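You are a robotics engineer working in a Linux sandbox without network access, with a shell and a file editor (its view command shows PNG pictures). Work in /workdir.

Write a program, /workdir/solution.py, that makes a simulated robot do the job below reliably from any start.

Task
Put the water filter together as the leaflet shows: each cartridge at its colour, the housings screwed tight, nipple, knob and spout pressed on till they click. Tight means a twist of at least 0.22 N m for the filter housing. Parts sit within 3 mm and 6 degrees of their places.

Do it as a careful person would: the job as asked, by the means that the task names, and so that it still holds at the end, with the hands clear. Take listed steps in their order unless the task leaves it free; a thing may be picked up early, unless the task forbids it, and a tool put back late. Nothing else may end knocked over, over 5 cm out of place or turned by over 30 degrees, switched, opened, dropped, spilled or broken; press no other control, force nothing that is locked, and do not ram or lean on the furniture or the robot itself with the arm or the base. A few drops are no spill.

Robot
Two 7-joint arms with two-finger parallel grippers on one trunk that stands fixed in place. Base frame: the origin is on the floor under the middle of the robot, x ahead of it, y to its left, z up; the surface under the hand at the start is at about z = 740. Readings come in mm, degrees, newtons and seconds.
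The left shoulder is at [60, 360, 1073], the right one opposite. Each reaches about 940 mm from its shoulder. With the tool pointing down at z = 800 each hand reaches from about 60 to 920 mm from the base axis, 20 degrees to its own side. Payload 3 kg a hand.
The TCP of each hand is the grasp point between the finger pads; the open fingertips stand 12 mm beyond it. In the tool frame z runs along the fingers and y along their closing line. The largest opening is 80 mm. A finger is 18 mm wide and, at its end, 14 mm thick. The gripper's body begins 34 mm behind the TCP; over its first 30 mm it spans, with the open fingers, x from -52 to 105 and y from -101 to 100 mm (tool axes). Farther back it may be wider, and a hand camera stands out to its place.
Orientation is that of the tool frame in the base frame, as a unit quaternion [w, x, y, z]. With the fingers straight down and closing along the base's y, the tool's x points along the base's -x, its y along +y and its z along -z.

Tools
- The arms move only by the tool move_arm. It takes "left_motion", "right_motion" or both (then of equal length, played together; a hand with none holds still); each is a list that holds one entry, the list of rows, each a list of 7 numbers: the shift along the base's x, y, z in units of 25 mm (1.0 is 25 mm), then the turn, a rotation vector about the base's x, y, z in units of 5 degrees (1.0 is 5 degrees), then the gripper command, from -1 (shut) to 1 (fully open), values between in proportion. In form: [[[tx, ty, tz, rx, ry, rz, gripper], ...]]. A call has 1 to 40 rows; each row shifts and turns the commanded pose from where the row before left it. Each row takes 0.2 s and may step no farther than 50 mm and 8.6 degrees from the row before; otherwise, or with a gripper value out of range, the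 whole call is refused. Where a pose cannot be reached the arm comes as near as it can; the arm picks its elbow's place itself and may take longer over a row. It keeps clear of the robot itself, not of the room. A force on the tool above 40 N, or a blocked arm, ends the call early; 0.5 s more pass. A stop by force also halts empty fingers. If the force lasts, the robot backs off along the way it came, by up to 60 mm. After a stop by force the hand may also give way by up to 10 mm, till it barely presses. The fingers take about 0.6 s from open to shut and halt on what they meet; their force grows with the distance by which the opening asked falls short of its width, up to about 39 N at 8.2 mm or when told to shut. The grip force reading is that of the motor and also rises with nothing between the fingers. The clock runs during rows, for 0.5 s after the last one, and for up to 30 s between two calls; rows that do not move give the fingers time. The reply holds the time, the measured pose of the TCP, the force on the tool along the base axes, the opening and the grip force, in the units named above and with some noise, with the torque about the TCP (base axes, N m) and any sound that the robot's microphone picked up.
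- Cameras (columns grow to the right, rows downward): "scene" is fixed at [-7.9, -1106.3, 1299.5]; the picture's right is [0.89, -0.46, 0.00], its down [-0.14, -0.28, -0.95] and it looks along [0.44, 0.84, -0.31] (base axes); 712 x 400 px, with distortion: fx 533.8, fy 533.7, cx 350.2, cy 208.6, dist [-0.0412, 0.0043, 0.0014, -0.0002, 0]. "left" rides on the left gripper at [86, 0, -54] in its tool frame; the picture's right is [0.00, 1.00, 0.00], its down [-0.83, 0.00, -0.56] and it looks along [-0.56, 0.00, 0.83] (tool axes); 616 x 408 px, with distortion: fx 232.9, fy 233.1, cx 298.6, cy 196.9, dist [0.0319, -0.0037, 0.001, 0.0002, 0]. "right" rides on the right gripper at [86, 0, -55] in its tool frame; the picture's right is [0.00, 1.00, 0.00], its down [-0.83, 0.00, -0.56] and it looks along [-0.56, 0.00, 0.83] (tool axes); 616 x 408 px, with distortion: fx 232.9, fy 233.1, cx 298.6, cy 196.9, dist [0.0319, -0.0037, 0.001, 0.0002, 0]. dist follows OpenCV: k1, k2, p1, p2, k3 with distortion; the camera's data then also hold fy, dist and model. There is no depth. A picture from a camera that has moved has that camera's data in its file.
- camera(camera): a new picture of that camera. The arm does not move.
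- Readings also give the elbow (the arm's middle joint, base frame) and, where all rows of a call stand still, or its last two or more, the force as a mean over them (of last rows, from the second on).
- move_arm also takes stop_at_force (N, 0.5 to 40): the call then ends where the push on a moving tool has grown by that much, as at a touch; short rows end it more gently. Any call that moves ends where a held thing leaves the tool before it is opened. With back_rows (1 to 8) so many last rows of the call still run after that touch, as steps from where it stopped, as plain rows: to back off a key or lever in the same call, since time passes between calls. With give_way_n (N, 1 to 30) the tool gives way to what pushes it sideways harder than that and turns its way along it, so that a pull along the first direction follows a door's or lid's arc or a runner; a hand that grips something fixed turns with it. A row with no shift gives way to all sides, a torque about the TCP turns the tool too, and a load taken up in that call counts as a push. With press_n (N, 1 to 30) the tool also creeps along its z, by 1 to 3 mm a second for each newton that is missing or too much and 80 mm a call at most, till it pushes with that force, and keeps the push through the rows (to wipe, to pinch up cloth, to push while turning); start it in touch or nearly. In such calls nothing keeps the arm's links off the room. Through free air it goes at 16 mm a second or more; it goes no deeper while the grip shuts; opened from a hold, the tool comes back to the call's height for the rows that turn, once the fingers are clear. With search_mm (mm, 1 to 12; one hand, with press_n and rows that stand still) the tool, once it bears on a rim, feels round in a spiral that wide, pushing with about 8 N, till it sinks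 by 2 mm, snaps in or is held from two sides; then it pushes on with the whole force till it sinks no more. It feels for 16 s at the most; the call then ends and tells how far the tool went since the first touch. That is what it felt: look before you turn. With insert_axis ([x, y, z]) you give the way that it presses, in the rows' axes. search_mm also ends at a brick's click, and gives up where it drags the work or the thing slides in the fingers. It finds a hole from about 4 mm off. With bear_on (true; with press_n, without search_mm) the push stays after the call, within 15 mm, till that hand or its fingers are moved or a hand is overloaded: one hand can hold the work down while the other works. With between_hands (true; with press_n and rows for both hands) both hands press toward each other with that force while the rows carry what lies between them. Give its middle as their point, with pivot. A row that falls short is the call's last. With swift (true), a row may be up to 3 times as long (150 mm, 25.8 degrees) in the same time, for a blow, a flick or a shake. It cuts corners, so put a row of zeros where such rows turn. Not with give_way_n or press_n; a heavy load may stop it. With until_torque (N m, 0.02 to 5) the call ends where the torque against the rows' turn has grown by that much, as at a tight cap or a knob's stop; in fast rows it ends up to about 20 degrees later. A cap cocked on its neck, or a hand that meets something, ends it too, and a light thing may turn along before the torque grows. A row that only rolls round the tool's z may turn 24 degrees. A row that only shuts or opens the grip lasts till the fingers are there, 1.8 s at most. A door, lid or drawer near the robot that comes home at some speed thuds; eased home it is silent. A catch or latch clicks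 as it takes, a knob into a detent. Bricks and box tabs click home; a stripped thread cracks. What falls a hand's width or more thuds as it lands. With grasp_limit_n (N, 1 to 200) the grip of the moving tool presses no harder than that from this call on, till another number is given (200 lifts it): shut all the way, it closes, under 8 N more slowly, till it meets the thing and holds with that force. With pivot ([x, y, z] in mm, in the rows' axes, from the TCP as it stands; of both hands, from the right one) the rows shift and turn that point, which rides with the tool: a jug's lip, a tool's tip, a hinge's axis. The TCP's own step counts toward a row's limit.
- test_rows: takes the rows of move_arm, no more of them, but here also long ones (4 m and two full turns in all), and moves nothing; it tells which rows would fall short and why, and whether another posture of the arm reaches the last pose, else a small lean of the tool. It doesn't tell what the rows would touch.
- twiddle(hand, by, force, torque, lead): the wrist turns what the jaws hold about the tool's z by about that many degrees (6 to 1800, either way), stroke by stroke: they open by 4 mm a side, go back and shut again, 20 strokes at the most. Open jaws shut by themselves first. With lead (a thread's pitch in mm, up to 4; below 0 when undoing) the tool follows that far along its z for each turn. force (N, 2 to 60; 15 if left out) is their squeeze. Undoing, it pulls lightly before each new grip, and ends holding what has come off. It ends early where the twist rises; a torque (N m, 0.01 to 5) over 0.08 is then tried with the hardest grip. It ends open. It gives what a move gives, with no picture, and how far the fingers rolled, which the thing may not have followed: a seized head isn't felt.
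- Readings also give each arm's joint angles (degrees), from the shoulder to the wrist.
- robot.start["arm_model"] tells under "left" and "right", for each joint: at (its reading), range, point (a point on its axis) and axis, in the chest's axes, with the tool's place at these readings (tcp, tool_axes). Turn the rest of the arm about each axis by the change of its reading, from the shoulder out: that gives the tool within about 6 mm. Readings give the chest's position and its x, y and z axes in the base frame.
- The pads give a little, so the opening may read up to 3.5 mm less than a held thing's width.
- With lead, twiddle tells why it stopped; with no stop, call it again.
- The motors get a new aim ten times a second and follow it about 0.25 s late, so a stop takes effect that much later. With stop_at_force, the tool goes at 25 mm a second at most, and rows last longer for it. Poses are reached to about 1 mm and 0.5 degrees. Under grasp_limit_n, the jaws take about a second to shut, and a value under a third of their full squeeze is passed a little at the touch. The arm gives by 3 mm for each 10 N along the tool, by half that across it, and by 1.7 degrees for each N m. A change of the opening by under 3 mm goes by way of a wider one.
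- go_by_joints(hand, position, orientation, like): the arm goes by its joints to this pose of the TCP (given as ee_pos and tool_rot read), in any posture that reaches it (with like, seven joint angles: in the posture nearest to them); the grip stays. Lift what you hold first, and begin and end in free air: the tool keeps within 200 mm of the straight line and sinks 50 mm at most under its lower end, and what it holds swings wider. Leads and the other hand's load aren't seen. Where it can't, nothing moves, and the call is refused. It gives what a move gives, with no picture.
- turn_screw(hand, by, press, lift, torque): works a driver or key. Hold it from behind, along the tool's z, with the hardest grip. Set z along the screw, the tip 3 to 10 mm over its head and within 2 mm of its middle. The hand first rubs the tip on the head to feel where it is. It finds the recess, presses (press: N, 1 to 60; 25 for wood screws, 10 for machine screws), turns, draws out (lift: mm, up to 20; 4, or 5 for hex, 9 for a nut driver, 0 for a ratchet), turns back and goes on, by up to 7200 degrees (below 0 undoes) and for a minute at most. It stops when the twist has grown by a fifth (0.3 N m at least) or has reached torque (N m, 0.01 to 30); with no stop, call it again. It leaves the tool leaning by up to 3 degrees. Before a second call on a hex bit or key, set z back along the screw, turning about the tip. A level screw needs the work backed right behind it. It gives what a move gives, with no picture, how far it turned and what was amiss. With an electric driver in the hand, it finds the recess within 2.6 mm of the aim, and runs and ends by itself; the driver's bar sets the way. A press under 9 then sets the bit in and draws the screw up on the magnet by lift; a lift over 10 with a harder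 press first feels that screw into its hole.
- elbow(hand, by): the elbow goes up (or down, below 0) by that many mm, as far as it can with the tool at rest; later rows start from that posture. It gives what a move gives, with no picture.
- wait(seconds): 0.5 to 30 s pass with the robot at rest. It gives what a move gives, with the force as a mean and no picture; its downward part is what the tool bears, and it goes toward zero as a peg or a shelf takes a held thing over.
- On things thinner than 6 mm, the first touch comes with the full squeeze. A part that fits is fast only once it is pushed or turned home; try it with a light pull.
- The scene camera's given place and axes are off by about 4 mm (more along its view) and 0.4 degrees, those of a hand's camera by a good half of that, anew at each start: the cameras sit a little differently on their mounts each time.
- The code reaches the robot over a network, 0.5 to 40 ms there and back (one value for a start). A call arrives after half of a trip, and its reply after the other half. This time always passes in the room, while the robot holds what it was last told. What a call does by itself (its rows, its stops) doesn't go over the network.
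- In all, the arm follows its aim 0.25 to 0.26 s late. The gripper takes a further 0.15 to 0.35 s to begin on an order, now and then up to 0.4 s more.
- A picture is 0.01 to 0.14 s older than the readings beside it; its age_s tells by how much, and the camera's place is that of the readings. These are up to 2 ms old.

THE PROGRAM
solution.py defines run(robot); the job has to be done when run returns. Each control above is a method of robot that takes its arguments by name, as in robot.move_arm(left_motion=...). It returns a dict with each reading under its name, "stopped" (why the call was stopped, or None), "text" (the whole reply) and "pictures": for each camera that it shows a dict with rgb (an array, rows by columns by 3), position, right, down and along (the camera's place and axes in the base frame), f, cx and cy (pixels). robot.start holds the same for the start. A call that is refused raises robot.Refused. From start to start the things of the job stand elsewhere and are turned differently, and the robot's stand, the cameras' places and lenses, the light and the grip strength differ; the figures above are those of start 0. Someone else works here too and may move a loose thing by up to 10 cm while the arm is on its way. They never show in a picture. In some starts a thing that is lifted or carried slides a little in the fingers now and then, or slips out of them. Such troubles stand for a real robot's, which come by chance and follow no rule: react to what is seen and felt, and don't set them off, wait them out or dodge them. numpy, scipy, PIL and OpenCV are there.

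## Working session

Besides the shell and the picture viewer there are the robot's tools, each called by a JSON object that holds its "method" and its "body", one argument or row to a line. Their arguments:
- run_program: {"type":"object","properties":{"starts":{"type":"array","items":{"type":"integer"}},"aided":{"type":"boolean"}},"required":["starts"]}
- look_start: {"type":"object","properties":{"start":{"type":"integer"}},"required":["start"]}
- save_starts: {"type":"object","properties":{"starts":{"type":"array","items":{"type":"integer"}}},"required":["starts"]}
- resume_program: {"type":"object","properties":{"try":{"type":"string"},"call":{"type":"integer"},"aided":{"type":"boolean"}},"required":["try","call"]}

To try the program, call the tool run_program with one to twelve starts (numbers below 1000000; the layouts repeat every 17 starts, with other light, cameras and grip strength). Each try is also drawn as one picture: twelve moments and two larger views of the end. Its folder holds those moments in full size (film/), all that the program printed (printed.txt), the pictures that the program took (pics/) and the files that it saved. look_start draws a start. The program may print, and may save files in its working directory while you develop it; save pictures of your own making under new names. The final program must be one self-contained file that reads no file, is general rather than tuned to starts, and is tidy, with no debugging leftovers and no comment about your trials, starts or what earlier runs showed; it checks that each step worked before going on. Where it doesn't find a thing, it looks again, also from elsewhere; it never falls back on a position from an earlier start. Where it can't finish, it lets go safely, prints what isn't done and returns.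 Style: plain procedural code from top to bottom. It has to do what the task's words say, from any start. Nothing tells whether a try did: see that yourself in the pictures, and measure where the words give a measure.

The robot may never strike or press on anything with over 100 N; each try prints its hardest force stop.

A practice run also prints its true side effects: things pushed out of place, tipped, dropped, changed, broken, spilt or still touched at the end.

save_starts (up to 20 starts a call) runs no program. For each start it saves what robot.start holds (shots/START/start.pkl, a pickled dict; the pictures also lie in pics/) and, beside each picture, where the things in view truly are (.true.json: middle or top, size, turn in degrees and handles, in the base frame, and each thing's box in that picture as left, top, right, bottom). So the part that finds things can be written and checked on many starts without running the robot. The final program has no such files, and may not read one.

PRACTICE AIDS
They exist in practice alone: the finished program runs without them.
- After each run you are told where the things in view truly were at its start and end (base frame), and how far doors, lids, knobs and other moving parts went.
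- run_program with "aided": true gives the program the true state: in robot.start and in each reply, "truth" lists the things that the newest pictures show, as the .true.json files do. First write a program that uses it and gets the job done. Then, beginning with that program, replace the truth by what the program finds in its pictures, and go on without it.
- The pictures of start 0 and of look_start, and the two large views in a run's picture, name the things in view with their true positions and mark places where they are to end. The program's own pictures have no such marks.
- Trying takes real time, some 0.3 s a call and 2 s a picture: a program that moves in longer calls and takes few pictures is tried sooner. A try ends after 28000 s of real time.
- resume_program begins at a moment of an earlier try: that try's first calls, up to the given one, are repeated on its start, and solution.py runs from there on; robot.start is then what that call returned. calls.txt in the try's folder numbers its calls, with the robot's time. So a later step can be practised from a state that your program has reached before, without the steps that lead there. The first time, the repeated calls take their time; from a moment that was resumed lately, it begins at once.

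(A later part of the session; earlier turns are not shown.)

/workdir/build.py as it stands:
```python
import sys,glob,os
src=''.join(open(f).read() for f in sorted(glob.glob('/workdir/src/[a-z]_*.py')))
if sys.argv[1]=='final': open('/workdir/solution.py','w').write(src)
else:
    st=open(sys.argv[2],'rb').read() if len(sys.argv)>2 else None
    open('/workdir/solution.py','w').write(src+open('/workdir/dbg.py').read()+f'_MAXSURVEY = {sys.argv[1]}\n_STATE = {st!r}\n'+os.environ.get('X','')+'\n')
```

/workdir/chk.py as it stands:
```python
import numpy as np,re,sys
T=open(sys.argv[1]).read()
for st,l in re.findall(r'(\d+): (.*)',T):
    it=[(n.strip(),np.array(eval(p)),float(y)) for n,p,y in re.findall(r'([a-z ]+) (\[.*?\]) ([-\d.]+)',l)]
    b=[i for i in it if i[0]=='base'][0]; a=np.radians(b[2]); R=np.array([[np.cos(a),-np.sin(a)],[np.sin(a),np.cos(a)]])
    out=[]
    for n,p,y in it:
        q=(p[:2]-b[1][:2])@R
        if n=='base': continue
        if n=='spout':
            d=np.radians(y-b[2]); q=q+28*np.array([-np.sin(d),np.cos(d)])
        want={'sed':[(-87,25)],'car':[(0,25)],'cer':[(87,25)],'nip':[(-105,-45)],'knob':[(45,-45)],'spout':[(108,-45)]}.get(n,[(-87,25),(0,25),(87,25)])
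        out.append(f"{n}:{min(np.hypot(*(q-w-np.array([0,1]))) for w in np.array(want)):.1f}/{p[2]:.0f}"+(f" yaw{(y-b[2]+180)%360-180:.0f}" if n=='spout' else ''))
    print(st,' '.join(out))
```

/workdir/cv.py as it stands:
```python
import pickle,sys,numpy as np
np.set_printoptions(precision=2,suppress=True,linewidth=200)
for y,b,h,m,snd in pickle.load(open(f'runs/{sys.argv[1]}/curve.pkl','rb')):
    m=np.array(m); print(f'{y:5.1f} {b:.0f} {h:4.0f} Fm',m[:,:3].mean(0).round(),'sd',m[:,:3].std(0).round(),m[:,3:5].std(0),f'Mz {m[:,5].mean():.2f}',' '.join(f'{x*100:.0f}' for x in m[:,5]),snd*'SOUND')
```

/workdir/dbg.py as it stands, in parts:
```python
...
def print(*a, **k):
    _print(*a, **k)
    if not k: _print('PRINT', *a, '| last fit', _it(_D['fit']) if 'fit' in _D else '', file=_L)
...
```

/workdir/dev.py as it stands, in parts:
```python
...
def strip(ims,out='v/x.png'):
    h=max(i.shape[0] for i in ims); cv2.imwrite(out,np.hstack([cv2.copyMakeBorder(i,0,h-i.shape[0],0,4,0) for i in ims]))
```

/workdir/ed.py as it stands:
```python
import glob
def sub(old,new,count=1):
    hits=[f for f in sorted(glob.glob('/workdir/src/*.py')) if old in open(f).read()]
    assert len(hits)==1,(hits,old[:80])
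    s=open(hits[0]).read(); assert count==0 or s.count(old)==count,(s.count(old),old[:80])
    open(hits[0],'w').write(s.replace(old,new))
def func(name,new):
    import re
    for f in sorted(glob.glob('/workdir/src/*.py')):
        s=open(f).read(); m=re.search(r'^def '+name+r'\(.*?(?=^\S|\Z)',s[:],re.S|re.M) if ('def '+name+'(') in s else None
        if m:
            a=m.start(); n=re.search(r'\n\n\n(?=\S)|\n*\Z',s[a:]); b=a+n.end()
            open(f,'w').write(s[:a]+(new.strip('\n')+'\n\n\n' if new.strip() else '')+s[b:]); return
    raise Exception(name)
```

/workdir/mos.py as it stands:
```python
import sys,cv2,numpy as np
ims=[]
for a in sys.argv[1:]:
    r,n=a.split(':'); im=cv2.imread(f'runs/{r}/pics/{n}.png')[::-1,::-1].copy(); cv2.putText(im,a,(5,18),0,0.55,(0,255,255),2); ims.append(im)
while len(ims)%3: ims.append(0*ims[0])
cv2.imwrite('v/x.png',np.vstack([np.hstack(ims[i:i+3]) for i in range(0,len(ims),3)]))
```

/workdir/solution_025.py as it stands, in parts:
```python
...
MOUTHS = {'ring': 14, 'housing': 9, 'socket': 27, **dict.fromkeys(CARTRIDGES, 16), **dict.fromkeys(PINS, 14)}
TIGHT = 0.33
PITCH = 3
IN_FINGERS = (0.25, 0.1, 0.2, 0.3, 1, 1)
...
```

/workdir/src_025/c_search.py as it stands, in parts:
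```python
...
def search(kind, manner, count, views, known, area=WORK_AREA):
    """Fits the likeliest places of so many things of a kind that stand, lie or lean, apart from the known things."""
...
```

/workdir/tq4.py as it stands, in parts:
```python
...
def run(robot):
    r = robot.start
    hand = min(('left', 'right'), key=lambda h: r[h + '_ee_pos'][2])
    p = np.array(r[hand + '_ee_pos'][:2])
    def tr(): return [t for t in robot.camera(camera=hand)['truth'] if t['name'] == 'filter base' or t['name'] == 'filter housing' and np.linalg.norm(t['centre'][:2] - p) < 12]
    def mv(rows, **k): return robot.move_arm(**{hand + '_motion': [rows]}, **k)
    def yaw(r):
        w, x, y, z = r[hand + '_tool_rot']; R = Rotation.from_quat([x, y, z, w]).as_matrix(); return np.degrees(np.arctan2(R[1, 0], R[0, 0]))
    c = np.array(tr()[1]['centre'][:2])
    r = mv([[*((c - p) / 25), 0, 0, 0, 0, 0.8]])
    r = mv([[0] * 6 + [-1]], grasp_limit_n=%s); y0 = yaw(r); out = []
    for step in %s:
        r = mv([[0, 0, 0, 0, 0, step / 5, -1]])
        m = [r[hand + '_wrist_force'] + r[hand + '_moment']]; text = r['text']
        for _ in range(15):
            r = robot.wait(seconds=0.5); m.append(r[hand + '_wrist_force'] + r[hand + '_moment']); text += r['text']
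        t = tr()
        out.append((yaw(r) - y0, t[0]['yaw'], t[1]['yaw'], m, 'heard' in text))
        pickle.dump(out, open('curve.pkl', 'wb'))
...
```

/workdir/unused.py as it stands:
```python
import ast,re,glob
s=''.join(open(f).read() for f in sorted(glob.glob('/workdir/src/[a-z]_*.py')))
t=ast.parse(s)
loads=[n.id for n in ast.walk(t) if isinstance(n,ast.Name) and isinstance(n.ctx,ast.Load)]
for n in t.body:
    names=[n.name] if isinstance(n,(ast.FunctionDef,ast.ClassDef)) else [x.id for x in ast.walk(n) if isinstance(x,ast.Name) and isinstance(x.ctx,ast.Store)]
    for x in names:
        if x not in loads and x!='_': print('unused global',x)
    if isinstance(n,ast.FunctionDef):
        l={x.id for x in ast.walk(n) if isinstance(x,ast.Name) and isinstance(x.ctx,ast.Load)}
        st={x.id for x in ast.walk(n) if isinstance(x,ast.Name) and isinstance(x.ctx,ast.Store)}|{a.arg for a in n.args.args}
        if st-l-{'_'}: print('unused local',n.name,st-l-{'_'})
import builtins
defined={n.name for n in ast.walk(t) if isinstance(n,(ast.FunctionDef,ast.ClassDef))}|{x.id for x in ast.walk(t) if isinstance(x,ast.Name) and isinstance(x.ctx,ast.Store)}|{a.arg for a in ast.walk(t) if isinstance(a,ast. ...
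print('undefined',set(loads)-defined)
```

```bash
cd /workdir && python3 cv.py 033_start118
```

```text
  0.0 -171 -164 Fm [-0.  0.  0.] sd [2. 1. 1.] [0.04 0.75] Mz -0.01 13 -8 35 -29 -12 14 -16 35 -34 -11 14 -16 35 -30 -12 13 
  4.1 -171 -159 Fm [0. 0. 1.] sd [2. 1. 1.] [0.09 0.72] Mz -0.02 -11 13 -10 11 -8 -13 10 -8 13 -8 -5 8 -12 9 -5 -12 
  8.1 -171 -155 Fm [0. 0. 1.] sd [1. 1. 1.] [0.14 0.73] Mz 0.01 1 -6 5 -7 4 5 -6 1 -6 8 6 -3 3 -2 4 4 
 12.2 -171 -151 Fm [ 1. -4.  1.] sd [1. 1. 1.] [0.18 0.71] Mz 0.01 3 4 -4 4 -4 5 4 -3 2 -5 2 4 2 4 -5 5 
 16.1 -171 -146 Fm [-0. -0. -0.] sd [1. 1. 1.] [0.22 0.72] Mz -0.01 -2 -5 1 -3 0 -5 -4 3 -3 1 -2 -2 4 -3 3 0 
 14.2 -171 -148 Fm [0. 0. 1.] sd [1. 1. 1.] [0.19 0.7 ] Mz -0.00 3 -1 -2 2 -1 6 -8 -6 6 -4 0 -5 -1 4 -2 2 
 12.3 -171 -150 Fm [-0. -0.  0.] sd [1. 1. 1.] [0.14 0.53] Mz -0.00 2 5 -1 4 -6 -1 2 -6 -2 -3 2 -3 -3 2 -5 5 
 10.3 -171 -151 Fm [0. 0. 0.] sd [1. 1. 1.] [0.13 0.66] Mz -0.01 -4 -1 2 0 0 -1 3 -4 -3 2 -4 3 -5 5 3 -4 
  9.2 -171 -152 Fm [1. 3. 1.] sd [1. 1. 1.] [0.1  0.26] Mz 0.01 4 2 -2 5 1 5 5 -2 2 2 4 0 -3 -2 1 1 
  8.3 -171 -153 Fm [0. 3. 0.] sd [1. 1. 1.] [0.11 0.27] Mz 0.00 -2 -2 7 -2 4 7 -3 1 -2 2 -3 -1 1 -4 6 -5 
  7.3 -171 -154 Fm [ 0.  0. -0.] sd [1. 1. 0.] [0.1  0.24] Mz 0.00 3 -6 -3 3 -2 2 -1 -3 6 1 3 3 -4 2 -3 0 
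  6.3 -171 -155 Fm [-0.  0.  0.] sd [1. 1. 1.] [0.1  0.52] Mz 0.00 0 -1 6 0 4 -3 0 -6 -2 0 -3 8 2 -3 -2 2 
  5.0 -171 -156 Fm [1. 1. 1.] sd [1. 1. 1.] [0.08 0.62] Mz 0.01 4 -3 6 2 -6 10 -6 4 3 -1 4 -3 4 -2 0 1 
  4.2 -171 -157 Fm [-4.  0.  1.] sd [1. 0. 1.] [0.1  0.29] Mz 0.01 2 -2 1 7 -2 3 1 3 2 -7 5 -3 3 7 -1 2 
  3.2 -171 -158 Fm [-4. -0.  1.] sd [1. 1. 1.] [0.1  0.26] Mz -0.00 -7 -3 3 -2 3 -1 -5 -2 6 4 -5 2 -4 0 7 -3 
  2.4 -171 -159 Fm [-1.  3.  0.] sd [1. 1. 1.] [0.11 0.29] Mz 0.00 10 -3 -1 4 -3 9 -6 5 -1 -6 10 -5 7 -5 -9 1 
  1.2 -171 -160 Fm [-4. -1.  1.] sd [1. 1. 1.] [0.09 0.3 ] Mz -0.00 -4 12 -1 0 0 -8 8 -2 4 -6 -9 9 -3 4 -5 -5 
  0.1 -171 -161 Fm [-4. -1. -0.] sd [1. 1. 1.] [0.09 0.29] Mz 0.03 17 0 16 5 1 -1 -9 10 5 -1 3 -7 7 -4 3 6 
 -1.0 -171 -162 Fm [-4.  1.  0.] sd [1. 1. 1.] [0.06 0.55] Mz 0.05 21 19 2 7 -1 12 11 -5 16 22 -16 -13 15 -19 25 -17 
 -1.9 -171 -162 Fm [-5.  1.  0.] sd [1. 1. 1.] [0.04 0.67] Mz -0.02 26 -16 30 -23 -11 12 -22 32 -23 -12 -18 -9 13 -9 26 -23 
 -2.8 -171 -163 Fm [-0.  4.  1.] sd [1. 1. 1.] [0.03 0.6 ] Mz 0.02 28 -3 30 -29 -6 11 -14 33 -26 -12 12 -9 32 -28 -10 20 
 -3.7 -171 -163 Fm [-1.  3.  1.] sd [1. 1. 1.] [0.05 0.63] Mz 0.05 -6 37 12 -11 12 -31 36 19 -11 19 -28 35 19 -7 13 -27 
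 -4.9 -171 -164 Fm [-0. -0.  1.] sd [1. 1. 1.] [0.07 0.61] Mz 0.14 41 -29 45 17 -15 40 -37 45 18 -7 45 -36 42 18 -9 41 
 -5.8 -171 -165 Fm [-0.  0.  1.] sd [1. 1. 1.] [0.1  0.62] Mz 0.03 34 50 -37 -12 21 -13 44 -41 -13 22 -13 47 -40 -12 24 -17 
 -6.8 -171 -166 Fm [1. 0. 1.] sd [1. 1. 1.] [0.1  0.65] Mz 0.12 55 32 -7 29 -39 49 22 -15 22 -45 48 23 -20 27 -40 47 
 -7.5 -171 -166 Fm [ 4.  2. -0.] sd [1. 1. 1.] [0.13 0.73] Mz 0.19 -1 63 35 -4 68 -44 63 26 -19 59 -48 61 26 -16 51 -12 
 -9.0 -171 -167 Fm [ 2. -2.  0.] sd [2. 1. 0.] [0.15 0.73] Mz 0.20 77 39 66 -46 60 26 -22 55 -53 49 24 -23 50 -56 56 14 
-10.1 -171 -167 Fm [4. 1. 0.] sd [2. 1. 1.] [0.16 0.78] Mz 0.07 48 50 3 66 -38 -14 26 -21 60 -45 -20 25 -16 59 -47 -20 
-11.1 -171 -167 Fm [6. 2. 0.] sd [2. 1. 1.] [0.17 0.78] Mz 0.18 65 -14 70 43 -11 33 -43 58 27 -16 27 -44 57 27 -22 25 
-11.8 -171 -167 Fm [-0. -0. -0.] sd [2. 1. 0.] [0.19 0.83] Mz 0.13 62 52 -2 34 -50 60 26 -23 28 -56 58 22 -24 24 -58 59 
-13.0 -171 -167 Fm [0. 1. 1.] sd [2. 1. 1.] [0.16 0.77] Mz 0.06 5 61 33 -19 51 -64 48 20 -34 48 -66 47 19 -36 49 -59 
-13.8 -171 -167 Fm [-2.  3.  0.] sd [1. 1. 1.] [0.21 0.78] Mz 0.08 36 45 28 -10 23 -49 49 18 -30 23 -58 63 30 -19 29 -56 
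```

```bash
cd /workdir && grep -h "twiddle" runs/0[012]*/log.txt | wc -l; grep "twiddle" runs/0[012]*/log.txt | python3 -c "
import sys,re
for l in sys.stdin:
    m=re.search(r'rolled: ([-\d.]+)',l)
    if not m or float(m[1])<600 or 'torque asked' not in l: print(re.sub(r' j\[.*?\] e\d+','',l.strip())[5:250])
" | head -30
```

```text
136
016_start17/log.txt:    #220 t592 r twiddle by=1080 force=30 torqu=0.33 lead=3 p[522.3 146.1 900.4] F[0 -0 0] o66.9 fingers rolled: 0.0 | strokes: 2 | stopped: the twist at the wrist rose to the torque asked for
```

```bash
cd /workdir && export OMP_NUM_THREADS=1 && python3 - <<'E'
from ed import *
sub("TIGHT = 0.33\n","# The housings are twisted well past the 0.22 N m that counts as tight, since a few degrees make the difference.\nTIGHT = 0.5\n")
E
awk 'length>120' src/*.py; python3 unused.py; python3 build.py final; cp solution.py solution_034.py; diff solution_025.py solution.py
```

```text
undefined {'re'}
1551c1551,1552
< TIGHT = 0.33
---
> # The housings are twisted well past the 0.22 N m that counts as tight, since a few degrees make the difference.
> TIGHT = 0.5
```

{"method": "run_program", "body": {
  "starts": [127,128,129,130,131,132,133,134,135,136]
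}}

```text
start 127: the program ran to its end; ended at 905 s after 396 calls; force stops 0; side effects: none; picture: runs/034_start127/film.png
truly, at the start (base frame, mm): filter base middle [637.0, 44.0, 771.0], turned 88.0 degrees; sealing ring middle [473.0, 453.0, 758.0], turned -90.0 degrees; sediment cartridge middle [529.0, 181.0, 757.0], turned 47.0 degrees; sealing ring middle [473.0, 365.0, 758.0], turned -90.0 degrees; carbon cartridge middle [745.0, 488.0, 792.0], turned -142.0 degrees; sealing ring middle [473.0, 277.0, 758.0], turned -90.0 degrees; ceramic cartridge middle [645.0, 420.0, 800.0], turned 129.0 degrees; filter housing middle [801.0, -234.0, 767.0], turned 0.0 degrees; filter housing middle [619.0, -272.0, 811.0], turned 116.0 degrees; filter housing middle [623.0, -441.0, 803.0], turned -151.0 degrees; hose nipple middle [563.0, -209.0, 770.0], turned -90.0 degrees; flow knob middle [488.0, -260.0, 759.0], turned -90.0 degrees; swivel spout middle [493.0, -345.0, 838.0], turned -90.0 degrees; parts board middle [558.0, 365.0, 753.0], turned -90.0 degrees; parts board middle [558.0, -265.0, 757.0], turned -90.0 degrees; leaflet middle [857.0, 93.0, 873.0], turned -97.0 degrees
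truly, at the end (base frame, mm): filter base middle [636.0, 45.0, 771.0], turned 88.0 degrees; sealing ring middle [607.0, -41.0, 774.0], turned -91.0 degrees; sediment cartridge middle [607.0, -41.0, 838.0], turned -108.0 degrees; sealing ring middle [610.0, 46.0, 774.0], turned -90.0 degrees; carbon cartridge middle [610.0, 46.0, 838.0], turned -142.0 degrees; sealing ring middle [612.0, 132.0, 774.0], turned -88.0 degrees; ceramic cartridge middle [613.0, 132.0, 838.0], turned 133.0 degrees; filter housing middle [613.0, 133.0, 840.0], turned 97.0 degrees; filter housing middle [607.0, -41.0, 840.0], turned 105.0 degrees; filter housing middle [610.0, 46.0, 840.0], turned -162.0 degrees; hose nipple middle [677.0, -61.0, 794.0], turned -157.0 degrees; flow knob middle [681.0, 89.0, 783.0], turned -110.0 degrees; swivel spout middle [711.0, 150.0, 863.0], turned 86.0 degrees
Looking again: the knob was pulled out of a tight spot
The water filter is put together.

start 128: the program ran to its end; ended at 756 s after 318 calls; force stops 0; side effects: none; picture: runs/034_start128/film.png
truly, at the start (base frame, mm): filter base middle [478.0, -63.0, 771.0], turned 100.0 degrees; sealing ring middle [444.0, 360.0, 758.0], turned -93.0 degrees; sediment cartridge middle [554.0, 214.0, 800.0], turned 11.0 degrees; sealing ring middle [440.0, 273.0, 758.0], turned -93.0 degrees; carbon cartridge middle [647.0, 467.0, 757.0], turned 2.0 degrees; sealing ring middle [435.0, 185.0, 758.0], turned -93.0 degrees; ceramic cartridge middle [532.0, 278.0, 800.0], turned -147.0 degrees; filter housing middle [660.0, -279.0, 811.0], turned -90.0 degrees; filter housing middle [668.0, -365.0, 811.0], turned 130.0 degrees; filter housing middle [657.0, -529.0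, 803.0], turned 11.0 degrees; hose nipple middle [468.0, -275.0, 770.0], turned 149.0 degrees; flow knob middle [443.0, -385.0, 759.0], turned 41.0 degrees; swivel spout middle [493.0, -445.0, 838.0], turned -90.0 degrees; parts board middle [558.0, -365.0, 757.0], turned -90.0 degrees; parts board middle [525.0, 268.0, 753.0], turned -93.0 degrees; leaflet middle [840.0, -38.0, 873.0], turned -92.0 degrees
truly, at the end (base frame, mm): filter base middle [477.0, -63.0, 771.0], turned 100.0 degrees; sealing ring middle [466.0, -153.0, 774.0], turned -100.0 degrees; sediment cartridge middle [466.0, -152.0, 838.0], turned 11.0 degrees; carbon cartridge middle [452.0, -67.0, 838.0], turned -11.0 degrees; sealing ring middle [437.0, 18.0, 774.0], turned -92.0 degrees; ceramic cartridge middle [437.0, 18.0, 838.0], turned -144.0 degrees; filter housing middle [466.0, -153.0, 840.0], turned -100.0 degrees; filter housing middle [436.0, 19.0, 840.0], turned 125.0 degrees; filter housing middle [451.0, -67.0, 840.0], turned 0.0 degrees; hose nipple middle [538.0, -159.0, 794.0], turned 159.0 degrees; flow knob middle [512.0, -11.0, 783.0], turned -83.0 degrees; swivel spout middle [530.0, 55.0, 863.0], turned 98.0 degrees
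Looking again: the spout does not look right on its seat
The water filter is put together.

start 129: the program ran to its end; ended at 868 s after 390 calls; force stops 0; side effects: none; picture: runs/034_start129/film.png
truly, at the start (base frame, mm): filter base middle [653.0, 2.0, 771.0], turned -168.0 degrees; sealing ring middle [600.0, 447.0, 758.0], turned -94.0 degrees; sediment cartridge middle [757.0, 239.0, 800.0], turned 14.0 degrees; sealing ring middle [595.0, 359.0, 758.0], turned -94.0 degrees; carbon cartridge middle [682.0, 435.0, 800.0], turned 119.0 degrees; sealing ring middle [589.0, 271.0, 758.0], turned -94.0 degrees; ceramic cartridge middle [750.0, 409.0, 800.0], turned 93.0 degrees; filter housing middle [794.0, -207.0, 811.0], turned 127.0 degrees; filter housing middle [811.0, -305.0, 811.0], turned -89.0 degrees; filter housing middle [803.0, -448.0, 811.0], turned -131.0 degrees; hose nipple middle [699.0, -288.0, 770.0], turned -43.0 degrees; flow knob middle [579.0, -317.0, 759.0], turned -167.0 degrees; swivel spout middle [626.0, -426.0, 838.0], turned -86.0 degrees; parts board middle [685.0, -342.0, 757.0], turned -86.0 degrees; parts board middle [679.0, 353.0, 753.0], turned -94.0 degrees
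truly, at the end (base frame, mm): filter base middle [652.0, 4.0, 771.0], turned -168.0 degrees; sealing ring middle [741.0, -4.0, 774.0], turned -93.0 degrees; sediment cartridge middle [741.0, -4.0, 838.0], turned 11.0 degrees; sealing ring middle [571.0, -39.0, 774.0], turned -90.0 degrees; carbon cartridge middle [657.0, -21.0, 838.0], turned 117.0 degrees; sealing ring middle [657.0, -21.0, 774.0], turned -121.0 degrees; ceramic cartridge middle [572.0, -40.0, 838.0], turned 89.0 degrees; filter housing middle [742.0, -4.0, 840.0], turned 113.0 degrees; filter housing middle [572.0, -39.0, 840.0], turned -104.0 degrees; filter housing middle [657.0, -21.0, 840.0], turned -140.0 degrees; hose nipple middle [746.0, 68.0, 794.0], turned -128.0 degrees; flow knob middle [599.0, 38.0, 783.0], turned -170.0 degrees; swivel spout middle [532.0, 53.0, 863.0], turned -169.0 degrees
Looking again: a move was stopped: stopped in row 13 (right hand): the held thing left the tool; the commanded pose is now the measured one
Looking again: the nipple was pulled out of a tight spot
The water filter is put together.

start 130: the program ran to its end; ended at 708 s after 284 calls; force stops 0; side effects: none; picture: runs/034_start130/film.png
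truly, at the start (base frame, mm): filter base middle [682.0, 57.0, 771.0], turned -22.0 degrees; sealing ring middle [587.0, 499.0, 758.0], turned -81.0 degrees; sediment cartridge middle [691.0, 355.0, 800.0], turned 80.0 degrees; sealing ring middle [601.0, 412.0, 758.0], turned -81.0 degrees; carbon cartridge middle [693.0, 543.0, 800.0], turned -139.0 degrees; sealing ring middle [614.0, 325.0, 758.0], turned -81.0 degrees; ceramic cartridge middle [724.0, 461.0, 800.0], turned -129.0 degrees; filter housing middle [793.0, -127.0, 811.0], turned -90.0 degrees; filter housing middle [843.0, -229.0, 811.0], turned -49.0 degrees; filter housing middle [734.0, -307.0, 811.0], turned 104.0 degrees; hose nipple middle [613.0, -128.0, 770.0], turned 36.0 degrees; flow knob middle [633.0, -253.0, 759.0], turned 75.0 degrees; swivel spout middle [643.0, -295.0, 838.0], turned -90.0 degrees; parts board middle [708.0, -215.0, 757.0], turned -90.0 degrees; parts board middle [685.0, 425.0, 753.0], turned -81.0 degrees
truly, at the end (base frame, mm): filter base middle [682.0, 56.0, 771.0], turned -22.0 degrees; sealing ring middle [611.0, 114.0, 774.0], turned -86.0 degrees; sediment cartridge middle [611.0, 113.0, 838.0], turned 82.0 degrees; sealing ring middle [691.0, 80.0, 774.0], turned -76.0 degrees; carbon cartridge middle [691.0, 80.0, 838.0], turned -141.0 degrees; sealing ring middle [772.0, 47.0, 774.0], turned -31.0 degrees; ceramic cartridge middle [772.0, 47.0, 838.0], turned -133.0 degrees; filter housing middle [611.0, 113.0, 840.0], turned -99.0 degrees; filter housing middle [772.0, 47.0, 840.0], turned -84.0 degrees; filter housing middle [692.0, 80.0, 840.0], turned 86.0 degrees; hose nipple middle [568.0, 55.0, 794.0], turned -24.0 degrees; flow knob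 middle [706.0, -2.0, 783.0], turned -170.0 degrees; swivel spout middle [754.0, -52.0, 863.0], turned -23.0 degrees
The water filter is put together.

start 131: the program ran to its end; ended at 784 s after 342 calls; force stops 1, the hardest at 40 N; side effects: none; picture: runs/034_start131/film.png
truly, at the start (base frame, mm): filter base middle [575.0, 68.0, 771.0], turned -4.0 degrees; sealing ring middle [524.0, 449.0, 758.0], turned -90.0 degrees; sediment cartridge middle [645.0, 176.0, 773.0], turned 22.0 degrees; sealing ring middle [525.0, 361.0, 758.0], turned -90.0 degrees; carbon cartridge middle [698.0, 433.0, 800.0], turned -87.0 degrees; sealing ring middle [526.0, 273.0, 758.0], turned -90.0 degrees; ceramic cartridge middle [603.0, 298.0, 800.0], turned -74.0 degrees; filter housing middle [728.0, -201.0, 811.0], turned 173.0 degrees; filter housing middle [678.0, -285.0, 811.0], turned -101.0 degrees; filter housing middle [662.0, -372.0, 811.0], turned -101.0 degrees; hose nipple middle [538.0, -74.0, 762.0], turned -59.0 degrees; flow knob middle [448.0, -178.0, 755.0], turned 134.0 degrees; swivel spout middle [516.0, -336.0, 838.0], turned -101.0 degrees; parts board middle [594.0, -270.0, 757.0], turned -101.0 degrees; leaflet middle [902.0, 15.0, 873.0], turned -95.0 degrees; parts board middle [610.0, 361.0, 753.0], turned -90.0 degrees
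truly, at the end (base frame, mm): filter base middle [574.0, 68.0, 771.0], turned -6.0 degrees; sealing ring middle [662.0, 86.0, 774.0], turned -91.0 degrees; sediment cartridge middle [490.0, 102.0, 838.0], turned -125.0 degrees; sealing ring middle [576.0, 93.0, 774.0], turned -32.0 degrees; carbon cartridge middle [577.0, 93.0, 838.0], turned -86.0 degrees; ceramic cartridge middle [663.0, 85.0, 838.0], turned -78.0 degrees; filter housing middle [576.0, 93.0, 840.0], turned 163.0 degrees; filter housing middle [490.0, 102.0, 840.0], turned -111.0 degrees; filter housing middle [663.0, 85.0, 840.0], turned -110.0 degrees; hose nipple middle [465.0, 34.0, 794.0], turned -89.0 degrees; flow knob middle [614.0, 19.0, 783.0], turned 10.0 degrees; swivel spout middle [674.0, -15.0, 863.0], turned -5.0 degrees
The water filter is put together.

start 132: the program ran to its end; ended at 747 s after 335 calls; force stops 0; side effects: none; picture: runs/034_start132/film.png
truly, at the start (base frame, mm): filter base middle [519.0, 1.0, 771.0], turned 93.0 degrees; sealing ring middle [505.0, 393.0, 758.0], turned -91.0 degrees; sediment cartridge middle [583.0, 184.0, 800.0], turned -123.0 degrees; sealing ring middle [503.0, 305.0, 758.0], turned -91.0 degrees; carbon cartridge middle [647.0, 522.0, 792.0], turned -125.0 degrees; sealing ring middle [501.0, 217.0, 758.0], turned -91.0 degrees; ceramic cartridge middle [589.0, 303.0, 800.0], turned 17.0 degrees; filter housing middle [715.0, -242.0, 811.0], turned -76.0 degrees; filter housing middle [718.0, -355.0, 811.0], turned 109.0 degrees; filter housing middle [673.0, -542.0, 767.0], turned -167.0 degrees; hose nipple middle [499.0, -170.0, 762.0], turned 2.0 degrees; flow knob middle [452.0, -380.0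, 755.0], turned -92.0 degrees; swivel spout middle [549.0, -425.0, 838.0], turned -88.0 degrees; parts board middle [588.0, 303.0, 753.0], turned -91.0 degrees; parts board middle [611.0, -342.0, 757.0], turned -88.0 degrees; leaflet middle [875.0, 44.0, 873.0], turned -95.0 degrees
truly, at the end (base frame, mm): filter base middle [518.0, 1.0, 771.0], turned 93.0 degrees; sealing ring middle [495.0, -87.0, 774.0], turned -94.0 degrees; sediment cartridge middle [495.0, -87.0, 838.0], turned -124.0 degrees; sealing ring middle [491.0, 0.0, 774.0], turned -99.0 degrees; carbon cartridge middle [492.0, -1.0, 838.0], turned -124.0 degrees; sealing ring middle [488.0, 86.0, 774.0], turned -78.0 degrees; ceramic cartridge middle [488.0, 86.0, 838.0], turned 18.0 degrees; filter housing middle [492.0, -1.0, 840.0], turned -80.0 degrees; filter housing middle [495.0, -87.0, 840.0], turned 97.0 degrees; filter housing middle [488.0, 86.0, 840.0], turned 123.0 degrees; hose nipple middle [566.0, -102.0, 794.0], turned 17.0 degrees; flow knob middle [559.0, 48.0, 783.0], turned -109.0 degrees; swivel spout middle [585.0, 112.0, 863.0], turned 93.0 degrees
Looking again: the ring does not look right on its seat
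The water filter is put together.

start 133: the program ran to its end; ended at 734 s after 307 calls; force stops 0; side effects: none; picture: runs/034_start133/film.png
truly, at the start (base frame, mm): filter base middle [573.0, 111.0, 771.0], turned -109.0 degrees; sealing ring middle [535.0, 526.0, 758.0], turned -83.0 degrees; sediment cartridge middle [730.0, 254.0, 757.0], turned -168.0 degrees; sealing ring middle [546.0, 439.0, 758.0], turned -83.0 degrees; carbon cartridge middle [597.0, 542.0, 800.0], turned 6.0 degrees; sealing ring middle [558.0, 352.0, 758.0], turned -83.0 degrees; ceramic cartridge middle [694.0, 441.0, 800.0], turned 24.0 degrees; filter housing middle [747.0, -24.0, 803.0], turned 117.0 degrees; filter housing middle [743.0, -203.0, 811.0], turned 22.0 degrees; filter housing middle [739.0, -321.0, 811.0], turned -15.0 degrees; hose nipple middle [524.0, -109.0, 770.0], turned -43.0 degrees; flow knob middle [635.0, -261.0, 759.0], turned 19.0 degrees; swivel spout middle [560.0, -302.0, 838.0], turned -99.0 degrees; parts board middle [637.0, -234.0, 757.0], turned -99.0 degrees; parts board middle [631.0, 450.0, 753.0], turned -83.0 degrees
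truly, at the end (base frame, mm): filter base middle [571.0, 113.0, 771.0], turned -108.0 degrees; sealing ring middle [622.0, 188.0, 774.0], turned -76.0 degrees; sediment cartridge middle [622.0, 187.0, 838.0], turned 99.0 degrees; sealing ring middle [595.0, 105.0, 774.0], turned -81.0 degrees; carbon cartridge middle [595.0, 105.0, 838.0], turned 6.0 degrees; sealing ring middle [567.0, 23.0, 774.0], turned -77.0 degrees; ceramic cartridge middle [567.0, 23.0, 838.0], turned 20.0 degrees; filter housing middle [623.0, 188.0, 840.0], turned 113.0 degrees; filter housing middle [568.0, 23.0, 840.0], turned 14.0 degrees; filter housing middle [595.0, 105.0, 840.0], turned -23.0 degrees; hose nipple middle [562.0, 227.0, 794.0], turned -144.0 degrees; flow knob middle [515.0, 84.0, 783.0], turned 103.0 degrees; swivel spout middle [468.0, 34.0, 863.0], turned -108.0 degrees
The water filter is put together.

start 134: the program ran to its end; ended at 738 s after 321 calls; force stops 0; side effects: none; picture: runs/034_start134/film.png
truly, at the start (base frame, mm): filter base middle [717.0, 44.0, 771.0], turned -99.0 degrees; sealing ring middle [598.0, 445.0, 758.0], turned -94.0 degrees; sediment cartridge middle [685.0, 233.0, 800.0], turned 145.0 degrees; sealing ring middle [592.0, 357.0, 758.0], turned -94.0 degrees; carbon cartridge middle [784.0, 417.0, 800.0], turned 43.0 degrees; sealing ring middle [585.0, 270.0, 758.0], turned -94.0 degrees; ceramic cartridge middle [699.0, 377.0, 800.0], turned -130.0 degrees; filter housing middle [797.0, -183.0, 811.0], turned -89.0 degrees; filter housing middle [798.0, -271.0, 811.0], turned -89.0 degrees; filter housing middle [791.0, -389.0, 811.0], turned 22.0 degrees; hose nipple middle [596.0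, -114.0, 762.0], turned -159.0 degrees; flow knob middle [553.0, -220.0, 756.0], turned -152.0 degrees; swivel spout middle [649.0, -353.0, 838.0], turned -89.0 degrees; parts board middle [677.0, 351.0, 753.0], turned -94.0 degrees; parts board middle [713.0, -272.0, 757.0], turned -89.0 degrees
truly, at the end (base frame, mm): filter base middle [715.0, 43.0, 771.0], turned -99.0 degrees; sealing ring middle [740.0, 40.0, 774.0], turned -92.0 degrees; sediment cartridge middle [753.0, 125.0, 838.0], turned 143.0 degrees; sealing ring middle [728.0, -46.0, 774.0], turned -93.0 degrees; carbon cartridge middle [740.0, 39.0, 838.0], turned 11.0 degrees; sealing ring middle [754.0, 126.0, 774.0], turned -120.0 degrees; ceramic cartridge middle [727.0, -47.0, 838.0], turned -133.0 degrees; filter housing middle [727.0, -47.0, 840.0], turned -102.0 degrees; filter housing middle [740.0, 39.0, 840.0], turned -101.0 degrees; filter housing middle [753.0, 125.0, 840.0], turned 3.0 degrees; hose nipple middle [687.0, 154.0, 794.0], turned 157.0 degrees; flow knob middle [664.0, 5.0, 783.0], turned 15.0 degrees; swivel spout middle [627.0, -53.0, 863.0], turned -99.0 degrees
The water filter is put together.

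start 135: the program ran to its end; ended at 745 s after 334 calls; force stops 1, the hardest at 40 N; side effects: none; picture: runs/034_start135/film.png
truly, at the start (base frame, mm): filter base middle [682.0, 90.0, 771.0], turned -171.0 degrees; sealing ring middle [618.0, 564.0, 758.0], turned -91.0 degrees; sediment cartridge middle [674.0, 295.0, 792.0], turned 61.0 degrees; sealing ring middle [616.0, 476.0, 758.0], turned -91.0 degrees; carbon cartridge middle [716.0, 599.0, 800.0], turned -170.0 degrees; sealing ring middle [615.0, 388.0, 758.0], turned -91.0 degrees; ceramic cartridge middle [681.0, 480.0, 800.0], turned -84.0 degrees; filter housing middle [765.0, -76.0, 811.0], turned 130.0 degrees; filter housing middle [763.0, -167.0, 811.0], turned 17.0 degrees; filter housing middle [755.0, -261.0, 811.0], turned -156.0 degrees; hose nipple middle [625.0, -58.0, 770.0], turned -172.0 degrees; flow knob middle [542.0, -130.0, 751.0], turned 48.0 degrees; swivel spout middle [643.0, -245.0, 838.0], turned -90.0 degrees; parts board middle [708.0, -165.0, 757.0], turned -90.0 degrees; parts board middle [701.0, 475.0, 753.0], turned -91.0 degrees
truly, at the end (base frame, mm): filter base middle [682.0, 89.0, 771.0], turned -172.0 degrees; sealing ring middle [686.0, 64.0, 774.0], turned -93.0 degrees; sediment cartridge middle [772.0, 76.0, 838.0], turned 61.0 degrees; sealing ring middle [773.0, 75.0, 774.0], turned -118.0 degrees; carbon cartridge middle [686.0, 64.0, 838.0], turned -168.0 degrees; sealing ring middle [600.0, 51.0, 774.0], turned -92.0 degrees; ceramic cartridge middle [601.0, 52.0, 838.0], turned -80.0 degrees; filter housing middle [686.0, 63.0, 840.0], turned 123.0 degrees; filter housing middle [600.0, 51.0, 840.0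], turned 11.0 degrees; filter housing middle [772.0, 76.0, 840.0], turned -152.0 degrees; hose nipple middle [780.0, 148.0, 794.0], turned -88.0 degrees; flow knob middle [632.0, 126.0, 783.0], turned -16.0 degrees; swivel spout middle [566.0, 145.0, 863.0], turned -173.0 degrees
The water filter is put together.

start 136: the program ran to its end; ended at 679 s after 280 calls; force stops 0; side effects: none; picture: runs/034_start136/film.png
truly, at the start (base frame, mm): filter base middle [530.0, 54.0, 771.0], turned 75.0 degrees; sealing ring middle [500.0, 473.0, 758.0], turned -87.0 degrees; sediment cartridge middle [589.0, 289.0, 800.0], turned 31.0 degrees; sealing ring middle [504.0, 385.0, 758.0], turned -87.0 degrees; carbon cartridge middle [574.0, 499.0, 800.0], turned 18.0 degrees; sealing ring middle [508.0, 297.0, 758.0], turned -87.0 degrees; ceramic cartridge middle [679.0, 455.0, 800.0], turned -85.0 degrees; filter housing middle [712.0, -168.0, 811.0], turned -56.0 degrees; filter housing middle [711.0, -286.0, 811.0], turned 159.0 degrees; filter housing middle [655.0, -416.0, 803.0], turned -82.0 degrees; hose nipple middle [566.0, -160.0, 770.0], turned -121.0 degrees; flow knob middle [568.0, -235.0, 759.0], turned 38.0 degrees; swivel spout middle [534.0, -335.0, 838.0], turned -90.0 degrees; parts board middle [589.0, 389.0, 753.0], turned -87.0 degrees; parts board middle [599.0, -255.0, 757.0], turned -90.0 degrees
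truly, at the end (base frame, mm): filter base middle [530.0, 55.0, 771.0], turned 74.0 degrees; sediment cartridge middle [482.0, -22.0, 838.0], turned 26.0 degrees; carbon cartridge middle [505.0, 62.0, 838.0], turned 15.0 degrees; ceramic cartridge middle [528.0, 146.0, 838.0], turned -86.0 degrees; filter housing middle [481.0, -22.0, 840.0], turned -73.0 degrees; filter housing middle [505.0, 62.0, 840.0], turned 148.0 degrees; filter housing middle [528.0, 146.0, 840.0], turned -95.0 degrees; hose nipple middle [543.0, -58.0, 794.0], turned 174.0 degrees; flow knob middle [584.0, 86.0, 783.0], turned -11.0 degrees; swivel spout middle [629.0, 139.0, 863.0], turned 74.0 degrees
The water filter is put together.
```

```bash
cd /workdir && cat > e34.txt <<'E'
127: base [636,45,771] 88; ring [607,-41,774] 0; sed [607,-41,838] 0; ring [610,46,774] 0; car [610,46,838] 0; ring [612,132,774] 0; cer [613,132,838] 0; hou [613,133,840] 0; hou [607,-41,840] 0; hou [610,46,840] 0; nip [677,-61,794] 0; knob [681,89,783] 0; spout [711,150,863] 86
128: base [477,-63,771] 100; ring [466,-153,774] 0; sed [466,-152,838] 0; car [452,-67,838] 0; ring [437,18,774] 0; cer [437,18,838] 0; hou [466,-153,840] 0; hou [436,19,840] 0; hou [451,-67,840] 0; nip [538,-159,794] 0; knob [512,-11,783] 0; spout [530,55,863] 98
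129: base [652,4,771] -168; ring [741,-4,774] 0; sed [741,-4,838] 0; ring [571,-39,774] 0; car [657,-21,838] 0; ring [657,-21,774] 0; cer [572,-40,838] 0; hou [742,-4,840] 0; hou [572,-39,840] 0; hou [657,-21,840] 0; nip [746,68,794] 0; knob [599,38,783] 0; spout [532,53,863] -169
130: base [682,56,771] -22; ring [611,114,774] 0; sed [611,113,838] 0; ring [691,80,774] 0; car [691,80,838] 0; ring [772,47,774] 0; cer [772,47,838] 0; hou [611,113,840] 0; hou [772,47,840] 0; hou [692,80,840] 0; nip [568,55,794] 0; knob [706,-2,783] 0; spout [754,-52,863] -23
131: base [574,68,771] -6; ring [662,86,774] 0; sed [490,102,838] 0; ring [576,93,774] 0; car [577,93,838] 0; cer [663,85,838] 0; hou [576,93,840] 0; hou [490,102,840] 0; hou [663,85,840] 0; nip [465,34,794] 0; knob [614,19,783] 0; spout [674,-15,863] -5
132: base [518,1,771] 93; ring [495,-87,774] 0; sed [495,-87,838] 0; ring [491,0,774] 0; car [492,-1,838] 0; ring [488,86,774] 0; cer [488,86,838] 0; hou [492,-1,840] 0; hou [495,-87,840] 0; hou [488,86,840] 0; nip [566,-102,794] 0; knob [559,48,783] 0; spout [585,112,863] 93
133: base [571,113,771] -108; ring [622,188,774] 0; sed [622,187,838] 0; ring [595,105,774] 0; car [595,105,838] 0; ring [567,23,774] 0; cer [567,23,838] 0; hou [623,188,840] 0; hou [568,23,840] 0; hou [595,105,840] 0; nip [562,227,794] 0; knob [515,84,783] 0; spout [468,34,863] -108
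134: base [715,43,771] -99; ring [740,40,774] 0; sed [753,125,838] 0; ring [728,-46,774] 0; car [740,39,838] 0; ring [754,126,774] 0; cer [727,-47,838] 0; hou [727,-47,840] 0; hou [740,39,840] 0; hou [753,125,840] 0; nip [687,154,794] 0; knob [664,5,783] 0; spout [627,-53,863] -99
135: base [682,89,771] -172; ring [686,64,774] 0; sed [772,76,838] 0; ring [773,75,774] 0; car [686,64,838] 0; ring [600,51,774] 0; cer [601,52,838] 0; hou [686,63,840] 0; hou [600,51,840] 0; hou [772,76,840] 0; nip [780,148,794] 0; knob [632,126,783] 0; spout [566,145,863] -173
136: base [530,55,771] 74; sed [482,-22,838] 0; car [505,62,838] 0; cer [528,146,838] 0; hou [481,-22,840] 0; hou [505,62,840] 0; hou [528,146,840] 0; nip [543,-58,794] 0; knob [584,86,783] 0; spout [629,139,863] 74
E
python3 chk.py e34.txt; for s in 128 131 136; do ls runs/034_start$s/pics | grep png | sed -n 12,24p | tr '\n' ' '; echo; done; grep -n twiddle runs/034_start13[15]/calls.txt
```

```text
127 ring:0.0/774 sed:0.0/838 ring:0.1/774 car:0.1/838 ring:1.4/774 cer:0.9/838 hou:0.2/840 hou:0.0/840 hou:0.1/840 nip:0.8/794 knob:0.8/783 spout:0.9/863 yaw-2
128 ring:0.5/774 sed:1.3/838 car:0.8/838 ring:0.7/774 cer:0.7/838 hou:0.5/840 hou:0.9/840 hou:0.6/840 nip:0.6/794 knob:0.5/783 spout:0.7/863 yaw-2
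129 ring:1.6/774 sed:1.6/838 ring:1.4/774 car:0.6/838 ring:0.6/774 cer:0.6/838 hou:0.8/840 hou:0.6/840 hou:0.6/840 nip:1.0/794 knob:0.4/783 spout:0.9/863 yaw-1
130 ring:1.3/774 sed:0.3/838 ring:0.7/774 car:0.7/838 ring:0.7/774 cer:0.7/838 hou:0.3/840 hou:0.7/840 hou:0.3/840 nip:0.5/794 knob:1.3/783 spout:1.2/863 yaw-1
131 ring:1.8/774 sed:1.0/838 ring:1.1/774 car:0.9/838 cer:0.3/838 hou:1.1/840 hou:1.0/840 hou:0.3/840 nip:1.2/794 knob:0.6/783 spout:0.4/863 yaw1
132 ring:1.6/774 sed:1.6/838 ring:1.1/774 car:0.6/838 ring:0.7/774 cer:0.7/838 hou:0.6/840 hou:1.6/840 hou:0.7/840 nip:1.5/794 knob:0.6/783 spout:1.0/863 yaw0
133 ring:0.7/774 sed:0.9/838 ring:0.7/774 car:0.7/838 ring:2.0/774 cer:2.0/838 hou:0.5/840 hou:1.1/840 hou:0.7/840 nip:0.7/794 knob:0.3/783 spout:1.9/863 yaw0
134 ring:1.3/774 sed:1.3/838 ring:1.4/774 car:0.7/838 ring:1.2/774 cer:0.1/838 hou:0.1/840 hou:0.7/840 hou:1.3/840 nip:1.1/794 knob:0.7/783 spout:0.6/863 yaw0
135 ring:0.8/774 sed:0.7/838 ring:1.3/774 car:0.8/838 ring:0.6/774 cer:1.8/838 hou:0.5/840 hou:0.6/840 hou:0.7/840 nip:0.8/794 knob:0.8/783 spout:0.6/863 yaw-1
136 sed:1.1/838 car:0.2/838 cer:1.0/838 hou:0.5/840 hou:0.2/840 hou:1.0/840 nip:0.4/794 knob:0.7/783 spout:0.0/863 yaw0
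020_right.png 029_right.png 039_right.png 042_right.png 051_right.png 065_right.png 069_left.png 078_left.png 085_left.png 088_left.png 096_left.png 103_left.png 105_left.png 
020_left.png 030_left.png 039_left.png 042_left.png 051_left.png 063_left.png 067_right.png 075_right.png 089_right.png 093_left.png 096_left.png 098_left.png 101_left.png 
020_left.png 030_left.png 037_left.png 040_left.png 050_left.png 059_left.png 062_left.png 071_left.png 083_left.png 086_left.png 096_left.png 107_left.png 109_left.png 
runs/034_start131/calls.txt:196:196 414.6 s twiddle
runs/034_start131/calls.txt:228:228 520.0 s twiddle
runs/034_start131/calls.txt:259:259 626.3 s twiddle
runs/034_start135/calls.txt:168:168 358.2 s twiddle
runs/034_start135/calls.txt:198:198 454.9 s twiddle
runs/034_start135/calls.txt:242:242 576.8 s twiddle
```

```bash
cd /workdir && python3 mos.py 034_start128:085_left 034_start131:089_right 034_start136:083_left 034_start128:065_right 034_start131:039_left 034_start136:059_left && python3 -c "
import cv2; im=cv2.imread('v/x.png'); cv2.imwrite('v/x.png',cv2.resize(im,None,fx=.75,fy=.75,interpolation=cv2.INTER_AREA))"; python3 tq4.py 200 "[0]"; sed -i "s/^    r = robot.start$/    r = robot.start; print([l for l in r['text'].split('\\\\n') if l.startswith(('stop', 'fingers'))])/" solution.py; head -8 solution.py
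```

```text
import numpy as np, pickle
from scipy.spatial.transform import Rotation
def run(robot):
    r = robot.start; print([l for l in r['text'].split('\n') if l.startswith(('stop', 'fingers'))])
    hand = min(('left', 'right'), key=lambda h: r[h + '_ee_pos'][2])
    p = np.array(r[hand + '_ee_pos'][:2])
    def tr(): return [t for t in robot.camera(camera=hand)['truth'] if t['name'] == 'filter base' or t['name'] == 'filter housing' and np.linalg.norm(t['centre'][:2] - p) < 12]
```

View /workdir/v/x.png

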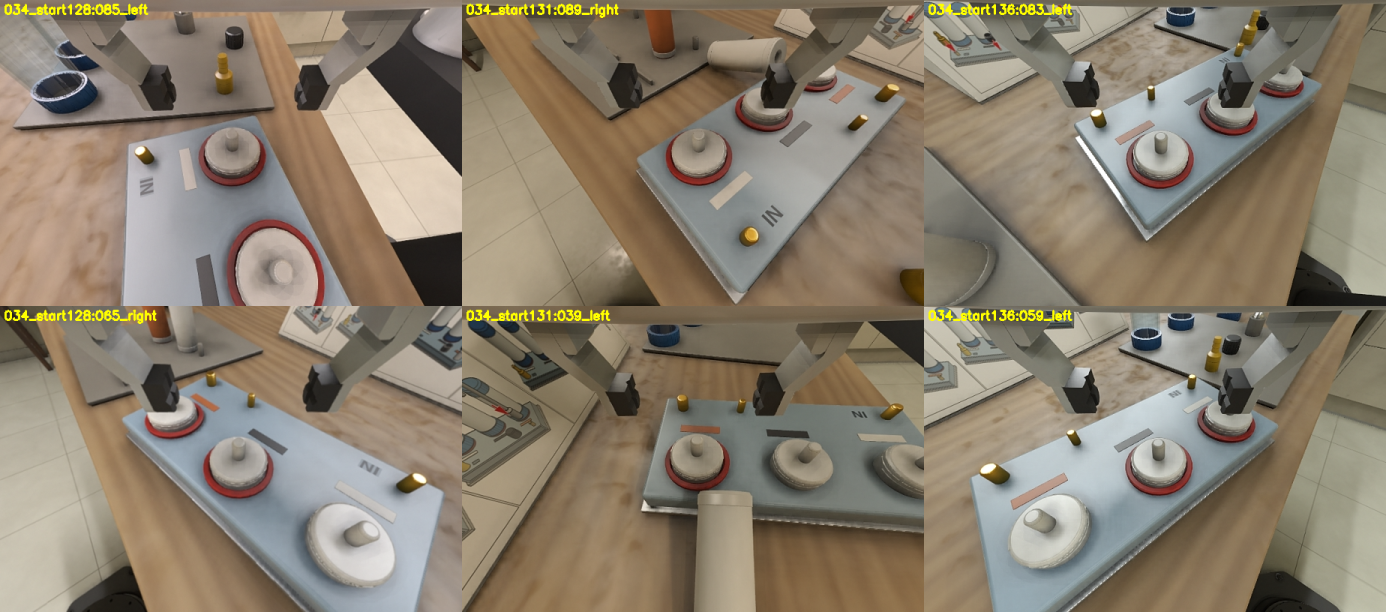

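{"method": "resume_program", "body": {
  "try": "034_start131",
  "call": 259,
  "aided": true
}}

```text
start 131: the program ran to its end; ended at 645 s after 20 calls; force stops 1, the hardest at 40 N; side effects: filter housing1 is still touched; picture: runs/035_start131/film.png
truly, at the start (base frame, mm): filter base middle [575.0, 68.0, 771.0], turned -4.0 degrees; sealing ring middle [524.0, 449.0, 758.0], turned -90.0 degrees; sediment cartridge middle [645.0, 176.0, 773.0], turned 22.0 degrees; sealing ring middle [525.0, 361.0, 758.0], turned -90.0 degrees; carbon cartridge middle [698.0, 433.0, 800.0], turned -87.0 degrees; sealing ring middle [526.0, 273.0, 758.0], turned -90.0 degrees; ceramic cartridge middle [603.0, 298.0, 800.0], turned -74.0 degrees; filter housing middle [728.0, -201.0, 811.0], turned 173.0 degrees; filter housing middle [678.0, -285.0, 811.0], turned -101.0 degrees; filter housing middle [662.0, -372.0, 811.0], turned -101.0 degrees; hose nipple middle [538.0, -74.0, 762.0], turned -59.0 degrees; flow knob middle [448.0, -178.0, 755.0], turned 134.0 degrees; swivel spout middle [516.0, -336.0, 838.0], turned -101.0 degrees; parts board middle [594.0, -270.0, 757.0], turned -101.0 degrees; leaflet middle [902.0, 15.0, 873.0], turned -95.0 degrees; parts board middle [610.0, 361.0, 753.0], turned -90.0 degrees
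truly, at the end (base frame, mm): filter base middle [573.0, 69.0, 771.0], turned -6.0 degrees; sealing ring middle [662.0, 86.0, 774.0], turned -92.0 degrees; sediment cartridge middle [490.0, 104.0, 838.0], turned -125.0 degrees; sealing ring middle [575.0, 94.0, 774.0], turned -33.0 degrees; carbon cartridge middle [577.0, 94.0, 838.0], turned -86.0 degrees; sealing ring middle [490.0, 104.0, 774.0], turned -102.0 degrees; ceramic cartridge middle [662.0, 86.0, 838.0], turned -78.0 degrees; filter housing middle [576.0, 95.0, 840.0], turned 162.0 degrees; filter housing middle [489.0, 104.0, 840.0], turned -112.0 degrees; filter housing middle [662.0, 85.0, 840.0], turned -110.0 degrees; hose nipple middle [538.0, -74.0, 762.0], turned -59.0 degrees; flow knob middle [448.0, -178.0, 755.0], turned 134.0 degrees; swivel spout middle [515.0, -336.0, 838.0], turned -101.0 degrees; parts board middle [610.0, 361.0, 753.0], turned -90.0 degrees; parts board middle [594.0, -270.0, 757.0], turned -101.0 degrees; leaflet middle [902.0, 15.0, 873.0], turned -95.0 degrees
['stops so far: 1, the hardest at 40 N', 'fingers rolled: 710.0', 'stopped: the twist at the wrist rose to the torque asked for']
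```

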